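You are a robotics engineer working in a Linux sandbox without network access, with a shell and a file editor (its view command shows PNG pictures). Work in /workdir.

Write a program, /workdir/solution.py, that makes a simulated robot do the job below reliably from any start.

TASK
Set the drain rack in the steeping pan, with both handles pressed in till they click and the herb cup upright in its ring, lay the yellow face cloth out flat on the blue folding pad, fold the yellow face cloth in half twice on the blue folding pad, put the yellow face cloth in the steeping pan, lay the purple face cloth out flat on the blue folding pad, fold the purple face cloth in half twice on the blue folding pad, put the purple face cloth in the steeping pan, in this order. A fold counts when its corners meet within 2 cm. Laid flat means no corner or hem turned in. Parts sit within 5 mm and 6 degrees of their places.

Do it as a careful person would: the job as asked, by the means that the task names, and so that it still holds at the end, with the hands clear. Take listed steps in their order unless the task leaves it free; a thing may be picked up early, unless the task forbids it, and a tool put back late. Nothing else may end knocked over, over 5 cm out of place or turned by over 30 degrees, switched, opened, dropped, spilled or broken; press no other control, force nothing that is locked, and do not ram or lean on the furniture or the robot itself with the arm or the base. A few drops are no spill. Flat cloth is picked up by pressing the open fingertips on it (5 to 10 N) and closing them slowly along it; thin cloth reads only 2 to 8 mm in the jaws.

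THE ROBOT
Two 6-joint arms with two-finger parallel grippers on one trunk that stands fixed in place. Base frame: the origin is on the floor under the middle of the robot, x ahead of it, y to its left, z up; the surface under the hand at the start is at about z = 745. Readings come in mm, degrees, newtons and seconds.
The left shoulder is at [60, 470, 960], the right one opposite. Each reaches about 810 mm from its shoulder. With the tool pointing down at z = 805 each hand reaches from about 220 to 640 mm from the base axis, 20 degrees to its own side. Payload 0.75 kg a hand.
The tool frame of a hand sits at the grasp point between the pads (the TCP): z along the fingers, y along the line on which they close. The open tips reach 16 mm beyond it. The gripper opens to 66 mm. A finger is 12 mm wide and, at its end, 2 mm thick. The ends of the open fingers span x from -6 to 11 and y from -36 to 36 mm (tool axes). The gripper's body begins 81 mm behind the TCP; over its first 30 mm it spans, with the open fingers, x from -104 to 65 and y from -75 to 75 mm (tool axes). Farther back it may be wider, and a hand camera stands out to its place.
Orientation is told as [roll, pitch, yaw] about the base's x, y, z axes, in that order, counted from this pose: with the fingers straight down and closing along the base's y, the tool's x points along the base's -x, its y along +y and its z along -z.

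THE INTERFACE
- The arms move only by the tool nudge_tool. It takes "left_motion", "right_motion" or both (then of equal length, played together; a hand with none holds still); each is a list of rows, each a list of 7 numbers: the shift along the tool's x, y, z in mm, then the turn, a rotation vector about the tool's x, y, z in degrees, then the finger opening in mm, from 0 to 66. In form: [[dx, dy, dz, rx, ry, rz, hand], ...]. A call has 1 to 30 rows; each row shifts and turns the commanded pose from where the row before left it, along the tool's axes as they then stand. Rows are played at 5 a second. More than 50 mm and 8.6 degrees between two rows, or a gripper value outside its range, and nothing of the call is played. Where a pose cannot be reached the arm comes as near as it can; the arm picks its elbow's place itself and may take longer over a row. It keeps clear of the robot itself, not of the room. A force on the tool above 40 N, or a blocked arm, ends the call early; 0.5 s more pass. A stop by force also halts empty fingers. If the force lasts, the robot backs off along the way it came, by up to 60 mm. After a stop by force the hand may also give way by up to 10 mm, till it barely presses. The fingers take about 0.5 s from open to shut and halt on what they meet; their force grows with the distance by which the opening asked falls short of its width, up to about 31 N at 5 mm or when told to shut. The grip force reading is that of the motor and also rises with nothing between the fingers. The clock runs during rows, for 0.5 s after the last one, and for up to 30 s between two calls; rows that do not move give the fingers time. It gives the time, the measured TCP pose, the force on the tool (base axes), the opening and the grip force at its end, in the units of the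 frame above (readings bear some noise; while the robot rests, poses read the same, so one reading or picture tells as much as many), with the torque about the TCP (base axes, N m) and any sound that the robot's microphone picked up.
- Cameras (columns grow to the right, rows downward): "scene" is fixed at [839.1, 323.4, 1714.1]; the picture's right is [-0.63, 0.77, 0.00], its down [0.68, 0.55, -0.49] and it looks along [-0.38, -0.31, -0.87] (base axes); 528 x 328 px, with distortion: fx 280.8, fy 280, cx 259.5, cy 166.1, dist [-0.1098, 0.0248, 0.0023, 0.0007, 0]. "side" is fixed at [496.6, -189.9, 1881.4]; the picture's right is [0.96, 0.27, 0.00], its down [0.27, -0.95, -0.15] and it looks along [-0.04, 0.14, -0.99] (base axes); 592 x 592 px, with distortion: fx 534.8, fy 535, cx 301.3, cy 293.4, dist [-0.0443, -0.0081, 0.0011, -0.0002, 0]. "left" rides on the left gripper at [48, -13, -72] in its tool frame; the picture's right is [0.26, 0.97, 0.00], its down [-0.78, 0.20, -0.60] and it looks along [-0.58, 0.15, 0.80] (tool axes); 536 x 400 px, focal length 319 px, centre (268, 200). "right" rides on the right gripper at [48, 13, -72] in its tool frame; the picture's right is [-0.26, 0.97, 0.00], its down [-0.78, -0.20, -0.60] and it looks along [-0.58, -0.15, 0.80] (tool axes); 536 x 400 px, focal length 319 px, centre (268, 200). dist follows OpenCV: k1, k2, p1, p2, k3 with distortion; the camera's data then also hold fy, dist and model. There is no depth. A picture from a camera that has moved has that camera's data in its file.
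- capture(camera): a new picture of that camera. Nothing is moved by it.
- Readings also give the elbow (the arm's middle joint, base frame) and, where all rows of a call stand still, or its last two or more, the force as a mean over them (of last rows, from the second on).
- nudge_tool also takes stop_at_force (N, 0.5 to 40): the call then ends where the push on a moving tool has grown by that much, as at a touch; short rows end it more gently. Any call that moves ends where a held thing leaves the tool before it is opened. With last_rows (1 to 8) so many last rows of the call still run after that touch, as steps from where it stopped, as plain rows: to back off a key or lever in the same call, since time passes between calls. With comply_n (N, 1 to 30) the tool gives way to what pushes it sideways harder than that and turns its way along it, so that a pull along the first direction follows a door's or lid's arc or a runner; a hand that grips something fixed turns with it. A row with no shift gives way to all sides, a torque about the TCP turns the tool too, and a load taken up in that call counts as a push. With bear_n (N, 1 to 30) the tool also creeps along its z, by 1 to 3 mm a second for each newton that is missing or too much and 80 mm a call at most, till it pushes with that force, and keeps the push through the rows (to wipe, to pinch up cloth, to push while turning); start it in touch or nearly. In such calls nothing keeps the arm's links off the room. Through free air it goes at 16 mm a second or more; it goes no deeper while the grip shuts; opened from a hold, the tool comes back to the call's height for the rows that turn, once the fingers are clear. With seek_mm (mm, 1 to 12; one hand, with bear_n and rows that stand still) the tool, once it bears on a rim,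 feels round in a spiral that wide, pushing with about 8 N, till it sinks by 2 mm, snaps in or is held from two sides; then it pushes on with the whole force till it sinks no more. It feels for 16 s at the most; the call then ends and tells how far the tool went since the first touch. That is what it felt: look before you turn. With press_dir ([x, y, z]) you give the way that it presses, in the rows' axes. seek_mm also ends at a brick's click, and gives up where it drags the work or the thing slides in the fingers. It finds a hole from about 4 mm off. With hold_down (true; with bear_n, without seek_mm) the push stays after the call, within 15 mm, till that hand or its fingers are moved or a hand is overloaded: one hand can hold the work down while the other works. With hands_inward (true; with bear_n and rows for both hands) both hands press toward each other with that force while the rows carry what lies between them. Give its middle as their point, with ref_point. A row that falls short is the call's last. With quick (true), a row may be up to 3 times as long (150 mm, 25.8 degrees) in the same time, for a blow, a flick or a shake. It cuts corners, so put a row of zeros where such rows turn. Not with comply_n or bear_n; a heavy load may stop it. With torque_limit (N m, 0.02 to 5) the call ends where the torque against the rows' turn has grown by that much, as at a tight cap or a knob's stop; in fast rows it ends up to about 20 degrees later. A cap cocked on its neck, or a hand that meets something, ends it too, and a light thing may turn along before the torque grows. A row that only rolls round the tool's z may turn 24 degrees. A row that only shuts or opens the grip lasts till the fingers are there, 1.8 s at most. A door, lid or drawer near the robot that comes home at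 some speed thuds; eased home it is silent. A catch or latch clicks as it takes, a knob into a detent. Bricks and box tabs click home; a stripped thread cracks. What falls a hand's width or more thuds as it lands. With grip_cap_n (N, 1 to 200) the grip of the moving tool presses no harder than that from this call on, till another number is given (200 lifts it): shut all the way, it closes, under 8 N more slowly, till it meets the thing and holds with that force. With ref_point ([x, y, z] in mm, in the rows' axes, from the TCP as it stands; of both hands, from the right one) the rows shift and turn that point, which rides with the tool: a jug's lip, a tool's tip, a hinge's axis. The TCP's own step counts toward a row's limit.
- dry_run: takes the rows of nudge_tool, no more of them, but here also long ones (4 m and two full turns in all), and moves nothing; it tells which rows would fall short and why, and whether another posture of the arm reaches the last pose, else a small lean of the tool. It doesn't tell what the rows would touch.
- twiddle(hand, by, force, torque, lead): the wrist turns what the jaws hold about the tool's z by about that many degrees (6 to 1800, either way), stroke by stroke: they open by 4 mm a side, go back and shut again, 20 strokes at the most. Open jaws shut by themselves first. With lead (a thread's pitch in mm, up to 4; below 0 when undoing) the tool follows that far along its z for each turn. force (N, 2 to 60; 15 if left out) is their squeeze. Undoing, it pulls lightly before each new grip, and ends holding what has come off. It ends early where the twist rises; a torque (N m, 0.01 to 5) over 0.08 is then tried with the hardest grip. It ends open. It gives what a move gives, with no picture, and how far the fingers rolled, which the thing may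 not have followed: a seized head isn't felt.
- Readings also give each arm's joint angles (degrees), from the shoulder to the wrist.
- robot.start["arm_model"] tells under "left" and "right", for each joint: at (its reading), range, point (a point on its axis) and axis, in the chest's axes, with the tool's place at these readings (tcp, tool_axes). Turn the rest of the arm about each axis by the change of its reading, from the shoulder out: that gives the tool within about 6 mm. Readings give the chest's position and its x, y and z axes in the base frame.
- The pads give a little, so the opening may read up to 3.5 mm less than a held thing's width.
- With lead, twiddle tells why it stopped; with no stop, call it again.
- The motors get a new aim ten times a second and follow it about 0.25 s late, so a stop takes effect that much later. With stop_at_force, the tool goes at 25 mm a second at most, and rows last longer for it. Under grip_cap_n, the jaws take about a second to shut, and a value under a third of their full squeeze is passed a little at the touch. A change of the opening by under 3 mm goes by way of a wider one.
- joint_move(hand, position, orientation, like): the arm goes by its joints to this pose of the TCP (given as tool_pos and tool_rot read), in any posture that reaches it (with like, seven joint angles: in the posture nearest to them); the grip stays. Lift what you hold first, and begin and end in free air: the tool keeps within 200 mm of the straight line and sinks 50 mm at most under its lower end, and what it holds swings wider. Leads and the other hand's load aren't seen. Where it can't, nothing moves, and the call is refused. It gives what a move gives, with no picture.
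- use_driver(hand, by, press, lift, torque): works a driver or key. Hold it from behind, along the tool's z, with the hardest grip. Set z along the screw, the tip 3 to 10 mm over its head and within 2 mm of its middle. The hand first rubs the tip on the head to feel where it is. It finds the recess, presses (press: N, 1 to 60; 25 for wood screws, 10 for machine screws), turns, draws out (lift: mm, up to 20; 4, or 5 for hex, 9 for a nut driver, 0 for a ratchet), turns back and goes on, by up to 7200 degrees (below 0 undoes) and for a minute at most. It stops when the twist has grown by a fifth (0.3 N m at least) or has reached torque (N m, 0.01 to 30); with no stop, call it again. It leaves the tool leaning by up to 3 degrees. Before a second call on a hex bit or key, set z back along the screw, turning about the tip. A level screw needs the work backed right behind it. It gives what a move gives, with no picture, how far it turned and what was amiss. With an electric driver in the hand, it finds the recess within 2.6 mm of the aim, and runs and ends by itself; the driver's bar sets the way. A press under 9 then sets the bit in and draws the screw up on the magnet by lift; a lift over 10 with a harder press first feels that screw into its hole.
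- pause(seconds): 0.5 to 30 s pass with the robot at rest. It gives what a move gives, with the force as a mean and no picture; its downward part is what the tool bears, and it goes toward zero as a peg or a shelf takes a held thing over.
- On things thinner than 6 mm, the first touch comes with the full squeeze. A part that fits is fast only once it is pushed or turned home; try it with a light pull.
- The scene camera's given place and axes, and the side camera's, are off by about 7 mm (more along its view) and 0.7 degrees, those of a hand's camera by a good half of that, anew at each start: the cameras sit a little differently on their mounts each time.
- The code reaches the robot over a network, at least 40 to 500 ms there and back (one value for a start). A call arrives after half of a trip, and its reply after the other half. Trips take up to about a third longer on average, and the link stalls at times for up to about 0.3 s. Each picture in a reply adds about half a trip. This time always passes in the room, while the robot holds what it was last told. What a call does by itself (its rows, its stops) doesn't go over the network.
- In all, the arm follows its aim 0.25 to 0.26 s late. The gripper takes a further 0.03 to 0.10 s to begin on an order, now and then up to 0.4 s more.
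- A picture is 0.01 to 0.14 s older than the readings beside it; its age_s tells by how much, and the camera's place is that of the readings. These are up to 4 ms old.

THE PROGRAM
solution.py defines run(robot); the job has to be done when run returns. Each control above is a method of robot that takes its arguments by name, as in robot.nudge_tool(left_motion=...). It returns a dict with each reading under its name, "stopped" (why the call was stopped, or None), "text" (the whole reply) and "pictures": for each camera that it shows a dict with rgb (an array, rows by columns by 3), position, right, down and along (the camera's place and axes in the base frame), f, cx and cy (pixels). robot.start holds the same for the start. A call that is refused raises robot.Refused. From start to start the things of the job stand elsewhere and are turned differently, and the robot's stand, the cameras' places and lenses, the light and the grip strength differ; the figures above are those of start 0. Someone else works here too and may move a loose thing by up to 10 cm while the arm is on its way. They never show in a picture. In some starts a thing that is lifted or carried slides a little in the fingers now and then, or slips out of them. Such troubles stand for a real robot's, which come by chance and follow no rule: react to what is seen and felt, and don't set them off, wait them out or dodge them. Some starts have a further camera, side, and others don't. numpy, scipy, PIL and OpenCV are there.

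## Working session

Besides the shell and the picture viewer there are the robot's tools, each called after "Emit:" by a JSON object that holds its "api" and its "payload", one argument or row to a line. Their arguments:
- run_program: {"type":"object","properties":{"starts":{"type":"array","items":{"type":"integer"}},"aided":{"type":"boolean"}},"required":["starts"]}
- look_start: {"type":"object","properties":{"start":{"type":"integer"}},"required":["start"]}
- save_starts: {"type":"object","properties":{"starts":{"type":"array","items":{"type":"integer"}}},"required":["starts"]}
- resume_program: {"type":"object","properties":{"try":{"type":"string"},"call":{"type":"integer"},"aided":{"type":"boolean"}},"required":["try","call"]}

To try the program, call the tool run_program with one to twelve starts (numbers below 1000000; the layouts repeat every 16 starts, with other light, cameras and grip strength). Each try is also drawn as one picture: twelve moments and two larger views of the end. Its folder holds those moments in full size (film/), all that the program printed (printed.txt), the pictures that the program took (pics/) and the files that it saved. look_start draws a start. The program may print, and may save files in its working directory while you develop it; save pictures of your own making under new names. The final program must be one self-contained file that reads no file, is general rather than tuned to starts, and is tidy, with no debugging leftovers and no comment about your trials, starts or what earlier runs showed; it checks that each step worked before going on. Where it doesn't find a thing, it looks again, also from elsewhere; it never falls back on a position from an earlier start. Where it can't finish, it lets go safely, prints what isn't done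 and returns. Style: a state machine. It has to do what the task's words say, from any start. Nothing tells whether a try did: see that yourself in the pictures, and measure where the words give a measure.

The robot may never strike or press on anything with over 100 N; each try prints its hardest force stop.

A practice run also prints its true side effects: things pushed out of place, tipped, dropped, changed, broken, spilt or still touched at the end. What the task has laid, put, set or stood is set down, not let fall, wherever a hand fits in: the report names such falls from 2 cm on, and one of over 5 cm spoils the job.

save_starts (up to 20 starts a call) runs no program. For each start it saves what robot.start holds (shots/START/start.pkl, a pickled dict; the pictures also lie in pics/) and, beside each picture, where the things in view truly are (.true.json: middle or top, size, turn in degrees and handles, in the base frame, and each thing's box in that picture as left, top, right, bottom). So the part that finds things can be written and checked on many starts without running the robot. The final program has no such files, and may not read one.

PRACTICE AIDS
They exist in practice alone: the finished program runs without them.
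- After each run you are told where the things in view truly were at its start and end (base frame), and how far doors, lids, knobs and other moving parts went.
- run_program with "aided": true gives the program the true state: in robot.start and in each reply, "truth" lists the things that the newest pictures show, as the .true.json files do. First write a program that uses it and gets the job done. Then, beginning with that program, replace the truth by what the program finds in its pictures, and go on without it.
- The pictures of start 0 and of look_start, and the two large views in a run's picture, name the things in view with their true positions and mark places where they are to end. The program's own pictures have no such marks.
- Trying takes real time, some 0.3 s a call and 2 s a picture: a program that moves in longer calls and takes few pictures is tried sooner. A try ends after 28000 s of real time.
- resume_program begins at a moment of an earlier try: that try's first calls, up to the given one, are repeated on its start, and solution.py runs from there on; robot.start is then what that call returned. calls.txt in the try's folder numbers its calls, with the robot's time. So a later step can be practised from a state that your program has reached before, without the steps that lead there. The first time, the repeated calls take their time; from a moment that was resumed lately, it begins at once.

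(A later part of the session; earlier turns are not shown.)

```bash
cd /workdir; cat src/75_cloth.py
```

```text
# ---------------------------------------------------------------- pinching and carrying a cloth

LAYER, FLAP = 6.0, 26.0
HEM_SHIFT, STACK_SHIFT = vec(5.0, -13.0), vec(0.0, 3.0)
DRAW_SLIP, FOLD_CREEP, SECOND_BEND = 9.0, 4.0, 23.5
END_PINCHES = ((66.0, 24.0, 5.0, 0.0, 13.0), (54.0, 32.0, 5.0, 0.0, 2.0), (66.0, 24.0, 7.0, 3.0, 16.0))
STRAIGHT_UP = (np.zeros(3), 0)


def at_tips(point, R):
    return Pose(point - R @ TIP_MIDDLE, R)


def holding(hand, point, azimuth, lean=10.0):
    """The shut fingertips at a point, leant away from the shoulder by at least so much and as far as reach asks."""
    twist = wrap(azimuth - bearing(point - hand.shoulder))
    lean = min(lean, 0.28 * (norm((point - hand.shoulder)[:2]) - 200))
    steepest = min(38 + 0.4 * max(point[2] - PAD_Z - 10, 0), 68)
    while True:
        pose = at_tips(point, hand.aim(point, lean, 0, twist))
        if hand.stretch(pose) < LONGEST - 20 or lean >= steepest:
            return pose
        lean += 2


def turnover(start, end, rise):
    """Points over which a hem is turned; they end in a shallow glide, which keeps the upper layer taut."""
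    span = end - level(start, end[2])
    return [end - span * (1 - share) + UP * rise * height
            for share, height in ((0.08, 0.6), (0.25, 1), (0.45, 1), (0.68, 0.5), (0.85, 0.17), (1, 0))]


def holds(hand):
    return hand.asked < 1 and hand.opening > 0.7


def widest(points):
    """The greatest level distance between two of the points."""
    return max(norm((a - b)[:2]) for a, b in itertools.combinations(points, 2))


def pressing_way(hand, pose):
    """Where a soft arm has to aim, for each mm of press, to push straight down."""
    return -UP - 0.7 * unit((pose.p - hand.shoulder) * (1, 1, 0))


def easiest_lean(hand, pose_for, leans):
    """The cost and the pose of the lean that strains the arm least."""
    options = []
    for lean in leans:
        pose = pose_for(lean)
        strain = hand.stretch(pose) - LONGEST
        options.append((0.25 * abs(lean - 12) + 0.5 * max(strain + 40, 0) + 20 * max(strain + 4, 0), lean, pose))
    return min(options, key=lambda option: option[0])


class Pinch:
    """A way to take up cloth: the outer fingertip stands at a point, the inner one a span farther in and raised by a roll.

    With an advance, the outer fingertip slides that far in under the hems before the fingers shut."""

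    def __init__(self, hand, point, inward, span, roll, press, advance=0.0, leans=range(-20, 39, 4)):
        across = np.cross(inward, UP)
        self.hand, self.inward, self.span, self.press, self.advance = hand, inward, span, press, advance
        self.azimuth = bearing(across * np.sign(across @ (point - hand.shoulder)))
        outer_tip = vec(FINGER_TIP[0], -np.sign(heading(self.azimuth + 90) @ inward) * span / 2, FINGER_TIP[2])

        def pose_for(lean):
            R = turn(across * roll) @ tilted(self.azimuth, lean)
            return Pose(point - R @ outer_tip, R)

        self.cost, self.lean, self.pose = easiest_lean(hand, pose_for, leans)
        self.spot = self.pose.apply(TIP_MIDDLE)


class CornerPinch(Pinch):
    """A pinch beside a corner, with the outer fingertip so far inside the outline; below zero it stands beyond the hem."""

    def __init__(self, hand, patch, corner, azimuth, span, inside, z):
        over_hem = inside < 0
        across, inward = heading(azimuth), heading(azimuth + 90)
        inward = -inward * np.sign(inward @ corner.outward)
        spots = patch.cells[np.linalg.norm(patch.cells - corner.point, axis=1) < 66 + inside]
        outer, inner = (np.array([patch.depth(spots + side * span / 2 * inward + edge * across) for edge in (-5, 5)]) for side in (-1, 1))
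        if over_hem:
            footing = np.minimum(inner.min(0), 10) - np.abs(outer.max(0) - inside)
        else:
            footing = np.minimum(np.minimum(inner, outer).min(0), inside)
        best = np.argmax(2 * footing - np.linalg.norm(spots - corner.point, axis=1))
        super().__init__(hand, level(spots[best], z) - span / 2 * inward, inward, span, 5 * over_hem, 6.0)
        self.corner, self.over_hem = corner, over_hem
        self.anchor = self.spot if over_hem else self.spot + inward * span / 2
        self.tab = FLAP if over_hem else (self.anchor - corner.point) @ inward


class Laundry:
    """Lays a cloth out, folds it and puts it in the pan."""

    def __init__(self, body, pad, colour, shelf, posts):
        self.body, self.pad, self.colour, self.shelf, self.posts = body, pad, colour, shelf, posts
        self.place, self.patch, self.pictures, self.hung, self.layered = None, None, {}, 0.0, False
        self.hangs, self.misses, self.best, self.idle, self.dice = 0, 0, 0.0, 0, np.random.default_rng(0)
        self.dropped, self.rejects, self.snags = pad.p, 0, 0

    def ground(self, point):
        """The height of what the cloth lies on."""
        if np.all(np.abs(self.shelf.inverse().apply(point)[:2]) < RIM_INNER):
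            return self.shelf.p[2]
        return PAD_Z if np.all(np.abs(self.pad.inverse().apply(point)[:2]) < PAD_HALF) else TABLE_Z

    def rough_place(self):
        patch = Patch([self.body.look(name) for name in self.body.fixed[-1:]], self.colour, 765)
        return patch.middle if patch.found else None

    def inspect(self, distance=480.0):
        """Look from above until the cloth's whole outline has been seen."""
        body, pictures = self.body, []
        if body.adrift:
            body.gather()
        target = self.rough_place() if self.place is None else self.place
        for attempt in range(4):
            if target is None:
                break
            near = [hand for hand in body.hands if norm((target - hand.shoulder)[:2]) < 800]
            ways = {hand: [parked(hand)] for hand in body.hands}
            for hand in near:
                lean = np.clip((norm((target - hand.shoulder)[:2]) - 520) / 7, -28, 14)
                point = level(target, PAD_Z) + vec(0, hand.sign * (480 - distance) / 2, 0)
                ways[hand] = [hand.viewpoint(point, distance - 80 * (len(near) == 1), lean, 0, (0, 25, -25, 0)[attempt])]
            body.travel(ways, speed=220, spin=38, opening=OPEN)
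            self.pictures = {hand: body.look(hand) for hand in near}
            pictures += self.pictures.values()
            patch = Patch(pictures, self.colour)
            if attempt == 0 and self.patch is not None:
                self.check_fingers(patch)
            if patch.found and (len(patch.unseen) < 6 or attempt == 3):
                self.patch, self.place = patch, patch.middle
                return patch
            target = (patch.middle + patch.unseen.mean(0)) / 2 if patch.found else self.rough_place()
        self.place = None
        raise Setback(f"the {self.colour} cloth was not seen")

    def check_fingers(self, patch):
        """Cloth that shows at a fingertip, and moves in the picture when the finger does, has stayed on it."""
        for hand, picture in self.pictures.items():
            before = colour_field(picture, self.colour)
            tips = picture.project(picture.tool.apply(FINGER_TIP * [[1, -1, 1], [1, 1, 1]]))
            beside = (tips[:, None] + circle(np.zeros(3), 16)[:, :2]).reshape(-1, 2)
            lying = (patch.depth(picture.at_height(beside, CLOTH_Z)) > 0) & (len(self.pictures) > 1 and patch.area > 16000)
            if ((sample(before, beside) > 0.3) & ~lying).sum() < 4:
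                continue
            self.body.grip([hand], 20, 0.8)
            after = colour_field(self.body.look(hand), self.colour)
            if (before * after < -0.3).sum() > 1200:
                self.snags += 1
                if self.snags > 4:
                    raise Impasse(f"the {self.colour} cloth does not come off a fingertip")
                self.pull_free(hand)
                raise Setback(f"the {self.colour} cloth stayed on a fingertip")

    def pull_free(self, hand):
        """Trail the cloth over the pad, take it with the other hand close behind this one, and draw this one out of it."""
        body, other, azimuth = self.body, self.body.other(hand), -hand.sign * 90
        start, spot, end = (vec(410, hand.sign * y, PAD_Z + z) for y, z in ((-110, 270), (15, 4), (100, 18)))
        body.travel({hand: [holding(hand, vec(380, hand.sign * 100, PAD_Z + 370), azimuth, 35)], other: [parked(other)]})
        body.go(hand, holding(hand, start, azimuth, 35), holding(hand, end, azimuth, 42), speed=130, opening=24)
        taking = holding(other, spot, -azimuth, 35)
        body.go(other, taking.shifted(vec(0, other.sign * 40, 80)), taking.shifted(UP * 10), speed=120, opening=OPEN, free=False)
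        self.bear_down({other: taking}, {other: 6})
        body.grip([other], 0, 2.4)
        body.go(hand, hand.pose.shifted(-150 * hand.pose.R[:, 2]), speed=60, free=False)
        self.let_go({other: STRAIGHT_UP})
        self.place, self.hung = spot, 0.0

    def allows(self, plan):
        return plan.cost < 200 and plan.hand.margin(plan.pose) > 0 and clearance(plan.pose.shifted(UP * 12), plan.span, np.add(self.posts, (0, 0, 12, 0))) > -3

    def pinches(self, hand, corner, liking):
        """The pinches that a hand can make at a corner, the best first; after misses, of the other kind and turned otherwise."""
        outward, plans = bearing(corner.point - hand.shoulder), []
        if norm((corner.point - hand.shoulder)[:2]) > 740:
            return []
        span, inside = min(44 + 4 * self.misses, 56), 18 if self.layered else (-6, 5)[self.misses % 2]
        for twist in range(-85, 86, 10):
            plan = CornerPinch(hand, self.patch, corner, outward + twist, span, inside, max(self.ground(corner.point), PAD_Z))
            plan.cost += liking(plan.azimuth) + 0.05 * abs(twist) + self.dice.uniform(0, 8 * self.misses)
            plans.append(plan)
        return sorted(filter(self.allows, plans), key=lambda plan: plan.cost)

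    def pinch_pair(self, left, right):
        """Pinches at two corners for both hands at once, closing across the line between them; None if there are none."""
        toward = bearing(right.point - left.point)
        plans = [self.pinches(hand, corner, lambda azimuth: 0.5 * abs(wrap(azimuth - wish)))[:8]
                 for hand, corner, wish in zip(self.body.hands, (left, right), (toward, toward + 180))]
        for pair in sorted(itertools.product(*plans), key=lambda pair: pair[0].cost + pair[1].cost):
            if self.body.gap({plan.hand: plan.pose for plan in pair}) > 20:
                return pair
        return None

    def bear_down(self, aims, presses):
        """Go down until each hand stays behind its aim by its press, in mm."""
        downs = {hand: pressing_way(hand, aim) for hand, aim in aims.items()}
        lacks = presses
        for _ in range(3):
            aims = {hand: aims[hand].shifted(lack * downs[hand]) for hand, lack in lacks.items()}
            if not aims or self.body.travel({hand: [aim] for hand, aim in aims.items()}, speed=40, free=False, ease=False):
                break
            lacks = {hand: presses[hand] - (hand.pose.p[2] - aim.p[2]) for hand, aim in aims.items()}
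            lacks = {hand: lack for hand, lack in lacks.items() if lack > 2.5}

    def pinch(self, *plans):
        """Press the open fingertips down, shut them slowly, and lift a little."""
        body = self.body
        high = 16 if self.patch.area < 0.45 * SIDE ** 2 and isinstance(plans[0], CornerPinch) else 6
        ways = {hand: [parked(hand)] * 2 for hand in body.hands}
        ways.update({plan.hand: [plan.pose.shifted(UP * 70), plan.pose.shifted(UP * (high + 14))] for plan in plans})
        for plan in plans:
            plan.hand.asked = plan.span
        body.travel(ways, speed=200, spin=38)
        body.travel({plan.hand: [plan.pose.shifted(UP * high)] for plan in plans}, speed=60, free=False)
        aims = {}
        for plan in plans:
            off = plan.hand.tips - plan.spot
            top = max(min(self.ground(plan.spot) - PAD_Z, 0), off[2] - high - 3)
            aims[plan.hand] = plan.pose.shifted(UP * top - off * (0.5, 0.5, 0) * (top <= 0))
        for share in (1.0, 0.7, 0.4):
            self.bear_down(aims, {plan.hand: plan.press * share for plan in plans})
            self.pressed = {plan.hand: (plan.hand.tips - plan.spot, plan.hand.force) for plan in plans}
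            slides = {plan.hand: [plan.hand.goal.shifted(plan.inward * plan.advance)] for plan in plans if plan.advance > 1 and share == 1}
            if slides:
                body.travel(slides, speed=25, free=False, ease=False)
            steps = [*np.linspace(1, 0, round(max(hand.asked for hand in aims) / 5.5) + 2)[1:], 0, 0]
            if not body.play({hand: [(hand.command.shifted(-0.1 * (k + 1) * UP), step * hand.asked) for k, step in enumerate(steps)]
                              for hand in aims}, grip_cap_n=self.cap):
                break
            for hand in aims:
                hand.asked, aims[hand] = hand.opening, hand.pose
        else:
            body.grip(aims, 0, 1.0)
        self.shut_at = {hand: hand.tips for hand in aims}
        body.travel({hand: [hand.pose.shifted(UP * 22)] for hand in aims}, speed=70, free=False, ease=False)
        self.misses = 0 if all(map(holds, aims)) else self.misses + 1
        if self.misses:
            raise Setback("the pinch caught no cloth")
        self.layered = False

    def carry(self, ways, **options):
        """Move with the cloth; a stop that leaves it in the fingers is tried once more."""
        if self.body.travel(ways, **options) and all(map(holds, ways)):
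            ahead = min(int(np.argmin([norm(pose.p - hand.pose.p) for pose in way])) for hand, way in ways.items())
            self.body.travel({hand: way[ahead:] for hand, way in ways.items()}, **dict(options, speed=70, spin=20))
        if not all(map(holds, ways)):
            raise Setback("the cloth slipped out of the fingers")

    def let_go(self, exits, width=58.0):
        """Open the hands and rise. An exit tells the level way to leave by, and which finger stays: 1 the rear one, -1 the front one."""
        steps, widths = {}, np.linspace(0, width, 5)[1:]
        for hand, (way, still) in exits.items():
            closing = hand.pose.R[:, 1] * np.sign(hand.pose.R[:, 1] @ way) * still
            poses = [hand.pose.shifted(closing * max(each - hand.opening, 0) / 2 + UP * 0.2 * step) for step, each in enumerate(widths)]
            poses += [poses[-1].shifted(way * share + UP * rise) for share, rise in ((0.33, 3), (0.67, 7), (1, 14), (1.1, 40), (1.1, 70), (1.1, 100))]
            commands = hand.commands([hand.within_reach(pose) for pose in poses], False)
            steps[hand] = list(zip(commands, [*widths, *[width] * 6]))
        if self.body.play(steps):
            self.body.grip(exits, width, 0.4)
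            self.body.travel({hand: [hand.pose.shifted(UP * 90)] for hand in exits}, speed=130, ease=False)

    def recover(self):
        """After a setback: lower whatever is still held, and let go."""
< truncated lines 272-405 >
...n = Pinch(hand, level(corner, PAD_Z) + (16 - 0.2 * skew) * along - gap * way, way, span, roll * 44 / span, 5.5)
            plan.cost += 0.6 * skew - 2 * roll
            plan.skew, plan.roll = skew, roll
            plans.append(plan)
        best = min(filter(self.allows, plans), key=lambda plan: plan.cost, default=None)
        if best is None:
            raise Setback("the far corners are out of reach")
        return best

    def from_above(self, corners):
        """Pictures taken straight over corners, each given with the ways inward from it."""
        R = tilted(0, -13)
        self.body.travel({hand: [Pose(corner + 10 * axes.sum(0) + UP * 200 - R @ hand.mount.p, R)]
                          for hand, (corner, axes) in corners.items()}, speed=220, spin=38, opening=OPEN)
        return {hand: self.body.look(hand) for hand in corners}

    def ends(self):
        """For each end of the first fold: the hand there, its upper and its lower corner, and the ways inward."""
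        return (self.body.left, 2, 3, self.axes * [[1], [-1]]), (self.body.right, 1, 0, self.axes)

    def learn_corners(self):
        """Note where the corners of the flat cloth lie, and the pattern beside them."""
        body, flat = self.body, np.array([corner.point for corner in self.patch.quad()])
        leftward = unit(flat[3] + flat[2] - flat[0] - flat[1])
        self.corners, self.axes = flat, np.array([np.cross(leftward, UP), leftward])
        pictures = list(self.pictures.values())
        near = self.from_above({hand: (flat[lower], axes) for hand, _, lower, axes in self.ends()})
        body.travel({hand: [hand.viewpoint(flat[upper] + 30 * (axes[1] - axes[0]), 270, 10)]
                     for hand, upper, _, axes in self.ends()}, speed=220, spin=38)
        pictures += [*near.values(), *map(body.look, body.hands)]
        self.swatches = {k: Swatch(pictures, self.colour, flat[k], np.array([unit(flat[j] - flat[k]) for j in (k ^ 1, 3 - k)]))
                         for k in (1, 2, 3)}
        for hand, _, lower, axes in self.ends():
            seen = outline_corner(near[hand], self.colour, flat[lower], axes)
            if seen is not None and norm(seen - flat[lower]) < 10:
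                self.corners[lower] = seen

    def fold_once(self):
        """Lay the far hem a little short of the near one, and toward the right: the second fold takes that up again."""
        self.learn_corners()
        flat, (away, leftward) = self.corners, self.axes
        plans = [self.hem_pinch(hand, flat[upper], axes[1], -away) for hand, upper, _, axes in self.ends()]
        self.pinch(*plans)
        ways, aside = {}, (flat[0] + flat[3] - flat[1] - flat[2]) @ leftward / 2 + HEM_SHIFT[1]
        for plan, (hand, _, lower, axes) in zip(plans, self.ends()):
            shut, flap = self.shut_at[hand], 33 if hand.opening < 3.2 else 46
            end = shut + away * ((flat[lower] - shut) @ away + flap) + leftward * (aside + hand.sign)
            points = turnover(shut, level(end, PAD_Z + 21), 60)
            azimuths = bearing(axes[1]) + wrap(plan.azimuth - bearing(axes[1])) * vec(1, 0.6, 0.2, 0, 0, 0)
            ways[hand] = [holding(hand, point, azimuth, 20) for point, azimuth in zip(points, azimuths)]
        self.set_down(ways, {hand: STRAIGHT_UP for hand in ways})
        self.place = (flat[0] + flat[3]) / 2 + away * SIDE / 4

    k_press, k_inset, k_open, cap = 3.0, vec(32, 32), 18.0, 200

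    def stroke(self, strokes):
        """Slide the upper cloth under the lightly pressed fingertips. A stroke is a corner, the ways inward from it, and a shift."""
        body, poses = self.body, {}
        for hand, (corner, axes, _) in strokes.items():
            point = level(corner + self.k_inset @ axes, PAD_Z + 2 * LAYER)
            poses[hand] = holding(hand, point, bearing(point - hand.shoulder), 0)
        ways = {hand: [poses[hand].shifted(UP * rise) for rise in (70, 14)] if hand in poses else [parked(hand)] for hand in body.hands}
        body.travel(ways, speed=190, spin=38, opening=self.k_open)
        self.bear_down(poses, dict.fromkeys(poses, self.k_press))
        self.stroked = {hand: [(hand.tips, hand.force)] for hand in poses}
        ends = {hand: hand.pose.shifted(shift + 2 * unit(shift)) for hand, (*_, shift) in strokes.items()}
        aims = {hand: end.shifted(self.k_press * pressing_way(hand, end)) for hand, end in ends.items()}
        for _ in range(3):
            if not aims or body.travel({hand: [aim] for hand, aim in aims.items()}, speed=30, free=False, ease=False):
                break
            [self.stroked[hand].append((hand.tips, hand.force)) for hand in aims]
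            lacks = {hand: level(ends[hand].p - hand.pose.p, 0) for hand in aims}
            aims = {hand: aims[hand].shifted(lack) for hand, lack in lacks.items() if norm(lack) > 2.5}
        body.travel({hand: [hand.pose.shifted(UP * rise) for rise in (12, 60)] for hand in poses}, speed=80, free=False, ease=False)

    def place_upper(self, upper, pictures, axes):
        """Move an upper corner to where its pattern shows; False if it does not."""
        found = self.swatches[upper].find(pictures, self.corners[upper], axes)
        if found is not None:
            self.corners[upper] = found
        return found is not None

    def see_pair(self, pictures, upper, lower, axes):
        """Place an upper corner by its pattern, and the one under it by the outline, or where that is hidden, as it lay before."""
        gaps, cost = np.arange(-50.0, 51)[:, None], 0
        for picture in pictures:
            found = self.swatches[upper].find([picture], self.corners[upper], axes)
            if found is None:
                continue
            self.corners[upper], outline = found, outline_corner(picture, self.colour, found, axes)
            if outline is not None:
                hidden = axes @ (picture.pose.p - found) * (found[2] - CLOTH_Z) / (picture.pose.p[2] - CLOTH_Z)
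                cost += np.log1p(((axes @ (found - outline) - np.maximum(gaps - hidden, 0)) / 4) ** 2)
        cost += np.log1p(((axes @ (self.corners[upper] - self.corners[lower]) - gaps) / 4) ** 2)
        self.corners[lower] = level(self.corners[upper] - gaps[cost.argmin(0), 0] @ axes, CLOTH_Z)

    def first_gaps(self):
        """How far the left and the right upper corner lie off the lower ones, away and leftward; None if they do not show."""
        corners, leftward = self.corners, self.axes[1]
        for _, upper, lower, axes in self.ends():
            corners[upper] = level(corners[lower] + (HEM_SHIFT + (5, 0)) @ self.axes, CLOTH_Z + 11)
            if not self.place_upper(upper, self.pictures.values(), axes):
                return None
        above = self.from_above({hand: (corners[upper], axes) for hand, upper, _, axes in self.ends()})
        hem = leftward @ (corners[3] - corners[0])
        for hand, *pair in self.ends():
            corners[0] += leftward * (leftward @ (corners[3] - corners[0]) - hem)
            self.see_pair([self.pictures.get(hand, above[hand]), above[hand]], *pair)
        return np.array([self.axes @ (corners[upper] - corners[lower]) for _, upper, lower, _ in self.ends()])

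    def even_hem(self, errors):
        """Stroke the upper corners of the first fold back by their errors, where they lie on the lower layer."""
        strokes = {}
        for (hand, upper, lower, axes), error in zip(self.ends(), errors):
            overhang = np.maximum(axes @ (self.corners[lower] - self.corners[upper]), 0)
            strokes[hand] = (self.corners[upper] + overhang @ axes, axes, -error @ self.axes)
        self.stroke(strokes)

    def edge_point(self, a, b, share):
        """The point of the outline at a share of the way from one corner to the next, and the way inward from there."""
        along = unit(b.point - a.point)
        inward, point = np.cross(UP, along), a.point + share * (b.point - a.point)
        offsets = self.patch.rim - point
        beside = (np.abs(offsets @ along) < 8) & (np.abs(offsets @ inward) < 40)
        return level(point + inward * (offsets[beside] @ inward).min(initial=20), PAD_Z), inward

    f_roll, f_short, f_high, f_shift = 32, 12.0, 32.0, STACK_SHIFT

    def take_end(self):
        """Pinch both layers in the middle of the strip's left end; also tells how much cloth such a pinch takes up."""
        hand, quad = self.body.left, self.patch.quad()
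        point, inward = self.edge_point(quad[2], quad[3], 0.55)
        *manner, flap = END_PINCHES[self.rejects % len(END_PINCHES)]
        plan = Pinch(hand, point - 4 * inward, inward, *manner, leans=[3])
        self.rejects += 1
        self.pinch(plan)
        if not 3.0 < hand.opening < 5.6:
            raise Setback("the pinch did not catch just the two layers")
        self.rejects = 0
        return plan, flap

    def watch_end(self):
        """Bring the right camera to the strip's right end, and place the two corners there."""
        hand, corners, before = self.body.right, self.corners, self.corners[1].copy()
        self.body.go(hand, hand.viewpoint(before + 25 * self.axes.sum(0), 310, -5), speed=220, spin=38, opening=OPEN)
        pictures = [self.body.look(hand)]
        self.place_upper(1, pictures, self.axes)
        corners[0] += corners[1] - before - DRAW_SLIP * self.axes[1]
        self.see_pair(pictures * 2, 1, 0, self.axes)

    def fold_twice(self):
        """Draw the strip to where the left hand reaches all of it, and lay its left end on the right one."""
        hand, (plan, flap), corners, (away, leftward) = self.body.left, self.take_end(), self.corners, self.axes
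        draw = leftward * np.clip(-85 - corners[1][1], 22, 130)
        start = self.shut_at[hand] + draw
        self.carry({hand: [at_tips(start + UP * 24, plan.pose.R)]}, speed=70, free=False)
        corners += draw
        self.watch_end()
        corners[1] -= FOLD_CREEP * leftward
        beside, inner = away @ (start - corners[3]), self.axes @ (corners[2] - corners[3]) * (1, -1) - (0, SECOND_BEND)
        aim = level(corners[:2].mean(0) + (self.f_shift - inner / 2) @ self.axes, CLOTH_Z + 3 * LAYER + 2)
        corners[3] = aim + self.f_short * leftward
        end = level(corners[3] + away * (beside - 2) + leftward * flap, PAD_Z + self.f_high)
        R = turn(away * -self.f_roll) @ tilted(bearing(away), plan.lean)
        self.carry({hand: [at_tips(point, R) for point in turnover(start, end, 55)]}, speed=90, free=False)
        self.guide(aim, end[2], R)
        corners[2] = corners[3] + inner @ self.axes
        self.body.go(self.body.right, parked(self.body.right), speed=220, spin=38)
        self.let_go({hand: (-leftward, 1)})
        self.place, self.shares = corners[1] + (away + leftward) * SIDE / 4, vec(0, 0, 1, 1)

    def guide(self, aim, height, R):
        """While the right camera watches, move the held end until its corner lies where it should."""
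        hand = self.body.left
        for _ in range(4):
            self.place_upper(3, [self.body.look(self.body.right)], self.axes)
            error = aim - self.corners[3]
            if norm(error) < 2.5:
                break
            self.carry({hand: [at_tips(level(hand.tips + error * min(1, 30 / norm(error)), height), R)]}, speed=40, free=False)
            self.corners[3] = aim

    def second_gap(self):
        """The greatest distance between the four corners. The hidden ones follow the top one by shares, and fill the outline."""
        hand, corners, axes, before = self.body.right, self.corners, self.axes, self.corners[3].copy()
        if self.breadth(self.patch) > SIDE / 2 + 30 or not self.place_upper(3, self.pictures.values(), axes):
            return math.inf
        picture = self.from_above({hand: (corners[3] - 6 * axes.sum(0), axes)})[hand]
        self.place_upper(3, [picture], axes)
        corners[:3] += self.shares[:3, None] * (corners[3] - before)
        outline = self.outline = outline_corner(picture, self.colour, corners[3] - UP * LAYER, axes)
        if outline is None:
            return math.inf
        for axis in axes:
            inside = (corners - outline) @ axis
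            shifts = np.maximum(-inside[:3], 0)
            shifts[inside[:3].argmin()] -= max(inside.min() - 2, 0)
            corners[:3] += shifts[:, None] * axis
        return widest(corners)

    @staticmethod
    def breadth(patch):
        return max(cv2.minAreaRect(patch.rim[:, :2].astype(np.float32))[1])

    # ---- putting it in the pan

    st_near, st_roll, st_press, st_more, st_high, st_still, st_lay = True, 22.0, 3.5, 4.0, 20.0, 0.4, 22.0

    def scoop(self):
        """Slide a finger under all four hems beside the corners, and lift them."""
        hand, quad = self.body.right, self.patch.quad()
        point, inward = self.edge_point(quad[3], quad[0], 0.75) if self.st_near else self.edge_point(quad[0], quad[1], 0.25)
        advance = np.clip((self.corners[0] - point) @ inward + self.st_more, 0, 14)
        self.shares = np.ones(4)
        plan = Pinch(hand, point - 5 * inward, inward, OPEN, self.st_roll, self.st_press, advance)
        self.pinch(plan)
        self.carry({hand: [at_tips(self.shut_at[hand] + 12 * inward + UP * 60, plan.pose.R)]}, speed=70)
        return plan

    def stow(self):
        """Take the folded cloth by its hems and lay it on the rack."""
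        hand, plan = self.body.right, self.scoop()
        shut, inward, middle = self.shut_at[hand], plan.inward, np.mean([corner.point for corner in self.patch.quad()], 0)
        swing = turn(UP * wrap(wrap(bearing(self.shelf.R[:, 1]), 180) - plan.azimuth))
        floor, way = self.shelf.p, swing @ inward
        last = floor + swing @ level(shut - middle, 0) + way * 8 + UP * self.st_high
        drop, high = SIDE / 2 - 15, PAD_Z + SIDE / 2 + 110
        first, R = level(last + way * 105, floor[2]), plan.pose.R
        lying = turn(np.cross(inward, UP) * (self.st_lay - self.st_roll)) @ R
        self.carry({hand: [at_tips(level(shut + inward * 25, PAD_Z + drop), R), at_tips(level(shut + inward * 35, high), R),
                           at_tips(level(first, high), swing @ R), at_tips(first + UP * (drop + 15), swing @ R)]}, speed=110)
        self.carry({hand: [at_tips(level(last + way * 45, floor[2] + 0.6 * drop), swing @ R), at_tips(last, swing @ lying)]},
                   speed=70, free=False)
        self.let_go({hand: (-20 * self.st_still * way, self.st_still)}, 62)
        self.corners = (self.corners - level(shut, PAD_Z)) @ swing.T + level(last, floor[2])
        self.place, self.axes = floor, self.axes @ swing.T

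    def lies_in_pan(self):
        """True if the cloth lies on the rack, and no corner of it stands out."""
        patch = Patch(self.pictures.values(), self.colour, self.shelf.p[2] + 2 * LAYER)
        return patch.found and self.breadth(patch) < SIDE / 2 + 19 and np.all(np.abs(self.shelf.inverse().apply(patch.rim)[:, :2]) < RIM_INNER + 4)
```

```bash
cd /workdir; sed -n 270,408p src/75_cloth.py
```

```text
    def recover(self):
        """After a setback: lower whatever is still held, and let go."""
        held = {hand: level(hand.tips, PAD_Z + 25) for hand in self.body.hands if holds(hand)}
        ways = {hand: [holding(hand, point, bearing(point - hand.shoulder))] for hand, point in held.items() if hand.tips[2] > point[2] + 15}
        if ways:
            self.body.travel(ways, speed=120, free=False)
        low = {hand: STRAIGHT_UP for hand in self.body.hands if hand.tips[2] < PAD_Z + 120 or hand.asked < 20}
        if low:
            self.let_go(low)
        self.place = np.mean(list(held.values()), 0) if ways else self.place

    # ---- laying it out

    def hang(self):
        """Let the cloth hang from one corner and trail it out over the pad, away from the pan."""
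        body, options = self.body, []
        for corner in self.patch.corners:
            far = norm(corner.point - self.patch.middle)
            for hand in body.hands:
                plans = self.pinches(hand, corner, lambda azimuth: 0.15 * abs(abs(wrap(azimuth + 90 - bearing(corner.outward), 180)) - 45))
                if plans:
                    keen = 60 * corner.neatness + 0.3 * far - 0.2 * corner.angle - 0.3 * plans[0].cost + self.dice.uniform(0, 15 * self.misses)
                    if self.layered:
                        keen -= corner.point[0] + corner.point[1]
                    elif self.hung:
                        keen += 0.2 * norm(corner.point - self.dropped)
                    options.append((keen + 100 * hand.sign, len(options), plans[0]))
        if not options:
            raise Setback(f"the {self.colour} cloth is out of reach")
        plan = max(options)[2]
        hand, other = plan.hand, body.other(plan.hand)
        self.pinch(plan)
        azimuth = -hand.sign * (15, 85)[self.hangs % 2]
        top = vec(self.pad.p[0] - 40, hand.sign * 20, PAD_Z + 420)
        self.hangs += 1
        self.carry({hand: [hand.pose.shifted(UP * 80), holding(hand, level(hand.tips, PAD_Z + 330), azimuth, 35), holding(hand, top, azimuth, 45)]},
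                   speed=220, spin=38)
        body.go(other, other.viewpoint(top - UP * 250, 480, 38), speed=220, spin=38, opening=OPEN)
        self.hung = self.measure(hand, other)
        start = vec(top[0], self.pad.p[1] - 95, PAD_Z + self.hung + 20)
        end = vec(top[0], start[1] + self.hung + 70 if hand is body.left else 130, PAD_Z + 14)
        body.go(other, parked(other), speed=220, spin=38)
        self.carry({hand: [holding(hand, start, azimuth, 30), holding(hand, end + (0, -30, 12), azimuth, 20), holding(hand, end, azimuth, 20)]},
                   speed=150)
        self.let_go({hand: self.exit_for(plan, azimuth, vec(0, 1, 0))})
        self.place, self.dropped = end - (0, self.hung / 2, 0), end

    def measure(self, hand, other):
        return float(np.clip(hanging_length(self.body.look(other), self.colour, hand.tips), 120, 390))

    @staticmethod
    def exit_for(plan, azimuth, way):
        """A long tab that points backward, when the hand draws the cloth along a way, is stroked out."""
        backward = turn(UP * (azimuth - plan.azimuth)) @ plan.inward @ way > 0.7
        return (28 * way, 1) if backward and not plan.over_hem else STRAIGHT_UP

    def choose_pair(self):
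        """The two pinches that are most likely to be at the ends of one hem."""
        patch, options = self.patch, []
        for left, right in itertools.permutations(patch.corners, 2):
            length, slant = norm(left.point - right.point), abs(wrap(bearing(left.point - right.point) - 90))
            if 0.72 * SIDE < length < 1.2 * SIDE and slant < 105:
                score = left.neatness + right.neatness + math.exp(-((length - SIDE) / 35) ** 2) + math.exp(-(patch.stray(left, right) / 30) ** 2)
                farther = np.cross(left.point - right.point, patch.middle - left.point)[2] > 0
                score += 0.4 * (farther != self.layered) + slant / (120 if self.idle == 2 and patch.area > 0.8 * SIDE ** 2 else -160)
                options.append((score + self.dice.uniform(0, 0.4 * self.misses), len(options), left, right))
        for score, _, left, right in sorted(options, reverse=True)[:5]:
            pair = self.pinch_pair(left, right) if score > 0.7 else None
            if pair:
                return pair
        return None

    def spread(self, pair):
        """Lift the cloth by two corners, and draw it onto the pad from the far side."""
        line = pair[0].corner.point - pair[1].corner.point
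        width = (pair[0].anchor - pair[1].anchor) @ unit(line) + np.clip(SIDE - norm(line), 0, 20) + 2
        middle = self.pad.p[1] + np.clip(15 - self.pad.p[1], 0 if self.patch.area > 0.7 * SIDE ** 2 else 20, 25)
        hem = np.clip(300, self.pad.p[0] - PAD_HALF[0] + 16, self.pad.p[0] - PAD_HALF[0] + 30)
        drop = SIDE - np.mean([plan.tab for plan in pair])
        self.pinch(*pair)
        self.hung = 0.0
        lifts, draws, exits = {}, {}, {}
        for plan in pair:
            hand, azimuth = plan.hand, -plan.hand.sign * 90
            exits[hand] = self.exit_for(plan, azimuth, vec(-1, 0, 0))
            end = vec(hem + np.clip(plan.tab, FLAP, 40), middle + hand.sign * width / 2, PAD_Z + 13)
            lifts[hand] = [hand.pose.shifted(UP * 50), holding(hand, vec(440, end[1], PAD_Z + drop + 70), azimuth, 35),
                           holding(hand, vec(hem + SIDE + 55, end[1], PAD_Z + drop + 25), azimuth, 35)]
            draws[hand] = [holding(hand, end + step, azimuth, 20) for step in ((30, 0, 16), (0, 0, 0))]
        self.carry(lifts, speed=190, spin=36)
        self.carry(draws, speed=130)
        self.let_go(exits)
        self.place = vec(hem + SIDE / 2, middle, PAD_Z)

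    def on_pad(self):
        return np.all(np.abs(self.pad.inverse().apply(self.patch.rim)[:, :2]) < PAD_HALF + 3)

    def laid_out(self):
        """True if the cloth lies flat on the pad, and square enough to the robot for folding."""
        if not (self.patch.lies_flat() and self.on_pad()):
            return False
        _, far_right, far_left, _ = self.patch.quad()
        return abs(wrap(bearing(far_left.point - far_right.point) - 90)) < 12

    def start_over(self):
        """Have the folds undone, by taking up the uppermost layer alone."""
        self.layered, self.best, self.idle = True, 0.0, 0

    def work_open(self):
        """One more move toward a flat cloth: a spread while spreads make headway, else a hang."""
        share = self.patch.area / SIDE ** 2
        if not self.misses:
            self.idle = 0 if share > self.best + (0.04 if share < 0.8 else 0.01) else self.idle + 1
            self.best = max(self.best, share)
        ready = self.hung > 1.08 * SIDE or (share > 0.44 and self.idle < 3 + 2 * (share > 0.8) and (self.hangs or self.layered or share > 0.6))
        pair = self.choose_pair() if ready and self.misses < 4 else None
        if pair:
            self.spread(pair)
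        else:
            self.best = 0.0
            self.hang()

    # ---- folding it

    def set_down(self, ways, exits):
        self.carry(ways, speed=90, spin=30, free=False)
        self.body.settle({hand: way[-1] for hand, way in ways.items()}, 1.5, 2)
        self.let_go(exits)

    def hem_pinch(self, hand, corner, along, inward):
        """A pinch over a straight hem beside its corner, as square to the hem as reach allows."""
        plans = []
        for skew, roll in itertools.product(range(0, 41, 5), (12.0, 5.0)):
            way = math.cos(math.radians(skew)) * inward + math.sin(math.radians(skew)) * along
            gap, span = 6 + 0.1 * skew, 44 + 0.45 * skew
            plan = Pinch(hand, level(corner, PAD_Z) + (16 - 0.2 * skew) * along - gap * way, way, span, roll * 44 / span, 5.5)
            plan.cost += 0.6 * skew - 2 * roll
            plan.skew, plan.roll = skew, roll
            plans.append(plan)
```

```bash
cd /workdir; cat src/80_job.py; cat exp/ch.py exp/c12.py
```

```text
# ---------------------------------------------------------------- the job

class State(enum.Enum):
    """The name of the method that does a step, and how often it may be taken for the rack or for one cloth."""

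    CALIBRATE = "calibrate", 4
    SURVEY = "survey", 12
    FIT_HANDLE = "fit_handle", 9
    SET_RACK = "set_rack", 6
    FIT_CUP = "fit_cup", 8
    FIND_PAD = "find_pad", 5
    LAY_OUT = "lay_out", 90
    FOLD_ONCE = "fold_once", 12
    EVEN_HEM = "even_hem", 50
    FOLD_TWICE = "fold_twice", 14
    CHECK_FOLD = "check_fold", 22
    STOW = "stow", 8
    CHECK_CLOTH = "check_cloth", 12
    CHECK_RACK = "check_rack", 2
    DONE = "done", 0


ASSEMBLING = (State.SURVEY, State.FIT_HANDLE, State.SET_RACK, State.FIT_CUP)
AFTER_SETBACK = {State.FOLD_ONCE: State.LAY_OUT, State.FOLD_TWICE: State.EVEN_HEM, State.STOW: State.CHECK_FOLD}
ELSEWHERE = (vec(0, 0), vec(30, 45), vec(-25, -45), vec(50, -20))


class Job:
    """The state machine: each step checks the one before it, and names the next."""

    def __init__(self, robot):
        self.body, self.refused = Body(robot), robot.Refused
        self.assembly, self.laundry, self.pad = None, None, None
        self.colours, self.visits, self.strokes = ["yellow", "purple"], collections.Counter(), 0

    def run(self):
        state = State.CALIBRATE
        while self.visits[state] < state.value[1]:
            self.visits[state] += 1
            try:
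                state = self.step(state)
            except self.refused as refusal:
                print(f"{state.name}: {refusal}")
        self.body.gather()
        for item in self.undone():
            print("Not done:", item)

    def step(self, state):
        try:
            return getattr(self, state.value[0])()
        except Setback as setback:
            print(f"{state.name}: {setback}")
            return self.recover(state)
        except Impasse as impasse:
            print(f"{state.name}: {impasse}")
            return State.DONE

    def recover(self, state):
        if state in ASSEMBLING:
            self.assembly.let_go()
            return State.SURVEY
        if self.laundry is not None:
            self.laundry.recover()
        return AFTER_SETBACK.get(state, state)

    def undone(self):
        assembly = self.assembly
        parts = (("pressing in both handles", assembly and all(assembly.seated)), ("setting the rack in the pan", assembly and assembly.in_pan),
                 ("standing the herb cup in its ring", assembly and assembly.cup_in))
        return [name for name, done in parts if not done] + [f"folding the {colour} cloth and putting it in the pan" for colour in self.colours]

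    def elsewhere(self, state):
        return level(ELSEWHERE[(self.visits[state] - 1) % len(ELSEWHERE)], 0)

    def pad_place(self):
        """The pad's middle as a fixed camera shows it, or else as the hands' cameras do."""
        for source in (*self.body.fixed, *self.body.hands):
            place = rough_pad(self.body.look(source))
            if place is not None:
                return place
        raise Setback("the folding pad was not seen")

    # ---- the rack

    def calibrate(self):
        """Learn where the hands truly are, from views of the rack's holes."""
        body, sights = self.body, []
        for hand in body.hands:
            body.reset(hand, parked(hand))
        rack = Pose(self.pad_place() + 2 * self.elsewhere(State.CALIBRATE), np.eye(3))
        for hand in (body.right, body.left):
            seen, rack = gather_sights(body, hand, rack)
            body.go(hand, parked(hand), speed=200, spin=36)
            if len(seen) < 4:
                raise Setback("the rack was not seen from enough sides")
            sights += seen
        if not calibrate(body.hands, sights):
            raise Setback("the views of the rack do not agree")
        self.assembly = Assembly(body, sights[-1][1].pose @ sights[-1][2])
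        for _, picture, _ in sights:
            self.assembly.see_rack(picture)
        return State.SURVEY

    def next_part(self):
        assembly = self.assembly
        if any(assembly.seated) and not assembly.in_pan:
            return State.SET_RACK
        if not all(assembly.seated):
            return State.FIT_HANDLE
        return State.FIND_PAD if assembly.cup_in else State.FIT_CUP

    def survey(self):
        self.assembly.survey(self.elsewhere(State.SURVEY)[:2])
        return self.next_part()

    def fit_handle(self):
        self.assembly.fit_handle()
        return self.next_part()

    def set_rack(self):
        self.assembly.set_rack()
        return self.next_part()

    def fit_cup(self):
        self.assembly.fit_cup()
        return self.next_part()

    # ---- the cloths

    def find_pad(self):
        body = self.body
        body.gather()
        place = self.pad_place() + self.elsewhere(State.FIND_PAD)
        body.travel({hand: [hand.viewpoint(place, 520, 12)] for hand in body.hands}, speed=220, spin=38, opening=OPEN)
        self.pad = find_pad([body.look(hand) for hand in body.hands])
        if self.pad is None:
            raise Setback("the pad's outline did not show whole")
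        return self.next_cloth()

    def next_cloth(self):
        if not self.colours:
            return State.CHECK_RACK
        rack, below = self.assembly.rack, 0 if self.laundry is None else 4 * LAYER
        shelf = Pose(level(rack.p, PAD_Z + PLATE_Z + below), rack.R)
        self.laundry = Laundry(self.body, self.pad, self.colours[0], shelf, self.assembly.posts())
        self.visits.clear()
        return State.LAY_OUT

    def start_over(self, why):
        print(f"The {self.laundry.colour} cloth is opened again: {why}")
        self.laundry.start_over()
        return State.LAY_OUT

    def lay_out(self):
        self.laundry.inspect()
        if self.laundry.laid_out():
            return State.FOLD_ONCE
        self.laundry.work_open()
        return State.LAY_OUT

    def fold_once(self):
        self.laundry.fold_once()
        self.strokes = 0
        return State.EVEN_HEM

    def even_hem(self):
        self.laundry.inspect(350)
        gaps = self.laundry.first_gaps()
        if gaps is None or np.abs(gaps).max() > 45:
            return self.start_over("the first fold failed")
        errors, hidden = gaps - HEM_SHIFT, gaps[:, 0] < 1
        if np.abs(errors).max() < min(4 + self.strokes, 7.5) and not hidden.any() and np.linalg.norm(gaps, axis=1).max() < 18.5:
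            return State.FOLD_TWICE
        if self.strokes == 6:
            return self.start_over("the corners of the first fold do not meet")
        self.strokes += 1
        self.laundry.even_hem(errors - np.outer(hidden, (3, 0)))
        return State.EVEN_HEM

    def fold_twice(self):
        self.laundry.fold_twice()
        return State.CHECK_FOLD

    def check_fold(self):
        self.laundry.inspect(350)
        if self.laundry.second_gap() > min(16.5 + 0.5 * self.visits[State.FOLD_TWICE], 19):
            return self.start_over("the corners of the second fold do not meet")
        return State.STOW

    def stow(self):
        self.laundry.stow()
        return State.CHECK_CLOTH

    def check_cloth(self):
        self.laundry.inspect(400)
        if not self.laundry.lies_in_pan():
            return self.start_over("it does not lie folded in the pan")
        self.colours.pop(0)
        return self.next_cloth()

    def check_rack(self):
        self.body.gather()
        self.assembly.check()
        return State.DONE


def run(robot):
    Job(robot).run()
import traceback
K={'yellow':0,'purple':1}
REC=[{}]
def rec(**k):
    REC[-1].update(k); pickle.dump(REC,open('rec.pkl','wb'))
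def truth(W,tag,cam=None):
    b=W.body
    if cam: b.look(cam,tag)
    c=tsay(b,K[W.colour],None,tag); rec(**{tag:c,tag+'_n':b.robot.n}); return c
traced(Laundry,'hang','spread','fold_once','fold_twice','stow','recover','pull_free','stroke')
traced(Assembly,'survey','fit_handle','set_rack','fit_cup')
_ih=Part.in_hand
def _ih2(self,P,held):
    r=_ih(self,P,held)
    if r is not held: d=held.inverse()@r; say('   slid',d.p,rotvec(d.R))
    return r
Part.in_hand=_ih2
_lr=locate_rack
def locate_rack(picture,height,expected=None,trust=5.0):
    r=_lr(picture,height,expected,trust)
    if r is not None and expected is not None and racks_apart(r,expected).max()>6: say('   rack off',picture.n,racks_apart(r,expected),trust)
    return r
_pinch=Laundry.pinch
def pinch2(self,*plans):
    b=self.body; self.pressed={}
    try: _pinch(self,*plans)
    finally:
        for p in plans:
            h=p.hand
            if h in self.pressed:
                say('  P',h.side[0],*(('corner',p.corner.point[:2].astype(int),int(p.corner.angle),'neat',int(10*p.corner.neatness),'hem',int(p.over_hem),'rel',int(wrap(p.azimuth+90-bearing(p.corner.outward),180)),'tab',int(p.tab)) if isinstance(p,CornerPinch) else ('scoop','skew',getattr(p,'skew',0),'roll',getattr(p,'roll',0))),'spot',p.spot[:2],'az',int(p.azimuth),'span',int(p.span),'lean',p.lean,'off',self.pressed[h][0],'F',self.pressed[h][1].round(),'shut',self.shut_at[h]-p.spot,'jaw',h.opening)
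                if b.tag in('fold_once','fold_twice','stow'): rec(**{b.tag+'_P'+h.side[0]:dict(adv=p.advance,skew=getattr(p,'skew',0),roll=getattr(p,'roll',0),shut=self.shut_at[h],spot=p.spot,jaw=h.opening,F=self.pressed[h][1],off=self.pressed[h][0])})
        if b.tag=='stow': truth(self,b.tag+'_pinched',plans[0].hand)
Laundry.pinch=pinch2
_lg=Laundry.let_go
def lg2(self,hands,*a):
    b=self.body
    if b.tag in('fold_once','fold_twice','stow','spread'):
        for h in hands:
            tilt=int(np.degrees(np.arccos(-h.pose.R[2,2])))
            say('  E',h.side[0],h.tips,'err',h.pose.p-h.goal.p,'F',h.force.round(),'way',int(norm(hands[h][0])),'tilt',tilt,h.opening)
            if b.tag!='spread': rec(**{b.tag+'_E'+h.side[0]:dict(tips=h.tips,err=h.pose.p-h.goal.p,tilt=tilt,jaw=h.opening)})
        if b.tag in('stow','fold_twice'): truth(self,b.tag+'_held',h)
    _lg(self,hands,*a)
Laundry.let_go=lg2
_find=Swatch.find
def find2(self,P,g,ax):
    r=_find(self,P,g,ax); say('  SW',round(self.score,2),r) if self.score<.4 else 0; REC[-1].setdefault('sw',[]).append((self.score,r,g))
    return r
Swatch.find=find2
CUR=[None]
_insp=Laundry.inspect
def insp2(W,*a):
    CUR[0]=W; b=W.body; p=_insp(W,*a); q=p.quad()
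    say(f'I [{b.robot.n}]',b.tag or '-','area',int(100*p.area/SIDE**2),'flat',p.lies_flat(),'unseen',len(p.unseen),q and [c.point[:2].astype(int).tolist() for c in q],q and [int(10*c.neatness) for c in q]); tsay(b,K[W.colour])
    t=tcloth(b,K[W.colour]); W.true=t and np.array(t['own_corners'])
    REC[-1].setdefault('looks',[]).append(dict(state=b.state,n=[x.n for x in W.pictures.values()],true=W.true,quad=q and np.array([c.point for c in q]),area=p.area/SIDE**2,t=t)); rec()
    return p
Laundry.inspect=insp2
_step=Job.step
def step2(J,state):
    b=J.body; b.state=b.tag=state.name
    if state is State.FOLD_ONCE:
        W=J.laundry; last=REC[-1]['looks'][-1]; c=W.true
        if c is not None:
            far=np.argsort(-c[:,0])[:2]; near=np.argsort(c[:,0])[:2]
            W.ix=[near[np.argmin(c[near,1])],far[np.argmin(c[far,1])],far[np.argmax(c[far,1])],near[np.argmax(c[near,1])]]
            W.off=np.append(np.median((c[W.ix]-last['quad'])[:,:2],0),0)
        REC.append(dict(colour=W.colour,start=start_no(),pad=W.pad.p,ix=getattr(W,'ix',None),off=getattr(W,'off',None),looks=[last],moves=J.visits[State.LAY_OUT],shelf=W.shelf.p,v=variant(W))); say('== cloth',W.colour,REC[-1]['v'])
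    if state is State.FIND_PAD: brief(b); say('ASSEMBLED',b.robot.n)
    if state in(State.STOW,State.CHECK_CLOTH): rec(**{'other_'+state.name:np.array((tcloth(b,1-K[J.laundry.colour],b.fixed[-1]) or {}).get('own_corners',0))})
    if time.time()-b.robot.t0>LIMIT: say('TIME UP'); return State.DONE
    try: r=_step(J,state)
    except Exception: say(traceback.format_exc()[-600:]); r=J.recover(state)
    if r is not state: say('STATE',r.name,b.robot.n)
    return r
Job.step=step2
LIMIT=2400
def variant(W): return {}
def print(*a): say('PRINT',*a)
def run(robot):
    J=Job(Spy(robot)); J.run(); J.body.look(J.body.fixed[-1],'end'); brief(J.body); say('END',J.body.robot.last['clock'])
SN=start_no() if 'start' in os.getcwd() else 0
DICE=np.random.default_rng(SN)
pick=lambda c:c[DICE.integers(len(c))]
Laundry.cap=(200,12)[SN%2]
def variant(W):
    v=dict(st_near=pick((1,1,0)),st_roll=pick((18,23)),st_more=pick((0,7)),st_still=.4,f_roll=pick((26,34)),f_short=pick((6,14)),f_high=pick((32,32,38)))
    v['st_lay']=v['st_roll']+pick((0,15)); v['f_shift']=vec(3,0) if v['st_near'] else vec(0,3)
    v['cap']=W.cap; W.__dict__.update(v); return v
def tc(W):
    t=tcloth(W.body,K[W.colour])
    return None if t is None or getattr(W,'ix',None) is None else np.array(t['own_corners'])[W.ix]-W.off
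def note(W,kind,**k):
    c=tc(W); REC[-1].setdefault('ev',[]).append(dict(kind=kind,n=W.body.robot.n,true=c,est=W.corners.copy(),axes=W.axes,**k)); rec()
    if c is not None: say('  N',kind,'err',(W.corners-c)[:,:2].round().astype(int),'true',(c-c[0])[1:,:2].round().astype(int),'wide',int(widest(c)),int(widest(W.corners)))
def after(name,f):
    g=getattr(Laundry,name)
    def h(W,*a):
        r=g(W,*a); f(W,r,*a); return r
    setattr(Laundry,name,h)
after('learn_corners',lambda W,r:note(W,'flat'))
after('first_gaps',lambda W,r:note(W,'hem',r=r))
after('second_gap',lambda W,r:note(W,'stack',r=r,outline=getattr(W,'outline',None),breadth=W.breadth(W.patch)))
after('watch_end',lambda W,r:note(W,'mid'))
_guide=Laundry.guide
def guide2(W,aim,height,R):
    W.aim=aim
    try: _guide(W,aim,height,R)
    finally: W.aim=None
Laundry.guide=guide2
after('place_upper',lambda W,r,*a:note(W,'held',found=r,aim=W.aim,tips=W.body.left.tips,score=W.swatches[3].score) if getattr(W,'aim',None) is not None else 0)
_stroke=Laundry.stroke
def stroke2(W,S):
    W.stroked={}
    try: _stroke(W,S)
    finally:
        for h,L in W.stroked.items(): say('  K',h.side[0],'want',S[h][2][:2],'z',L[0][0][2]-PAD_Z,*[x for p,F in L for x in((p-L[0][0]).round(),F.round())])
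        REC[-1].setdefault('ev',[]).append(dict(kind='stroke',layers=2,**{h.side[0]:dict(want=S[h][2],path=L) for h,L in W.stroked.items()})); rec()
Laundry.stroke=stroke2
def scooped(W,plan):
    h=W.body.right; W.body.look(h,'lifted'); note(W,'scoop',shut=W.shut_at[h],jaw=h.opening,adv=plan.advance,spot=plan.spot,inward=plan.inward,v=(W.st_near,W.st_roll,W.st_lay,W.st_more),tips=h.tips)
after('scoop',scooped)
after('lies_in_pan',lambda W,r:(note(W,'pan0',ok=r),say('  PAN',r)))
_cc=Job.check_cloth; FORCED=[]
def check_cloth(J):
    W=J.laundry
    if W.colour=='purple':
        W.inspect(400); ok=W.lies_in_pan(); FORCED.append(W.colour)
        if ok and len(FORCED)<2:
            J.body.gather(); A=J.assembly; A.check(); say('CHECK',A.cup_in,A.seated,'t',J.body.robot.last['clock'],int(time.time()-J.body.robot.t0)); J.body.look(J.body.fixed[-1]); brief(J.body); J.visits.clear()
        return J.start_over('forced' if ok else 'not in pan')
    return _cc(J)
Job.check_cloth=check_cloth
LIMIT=2500
```

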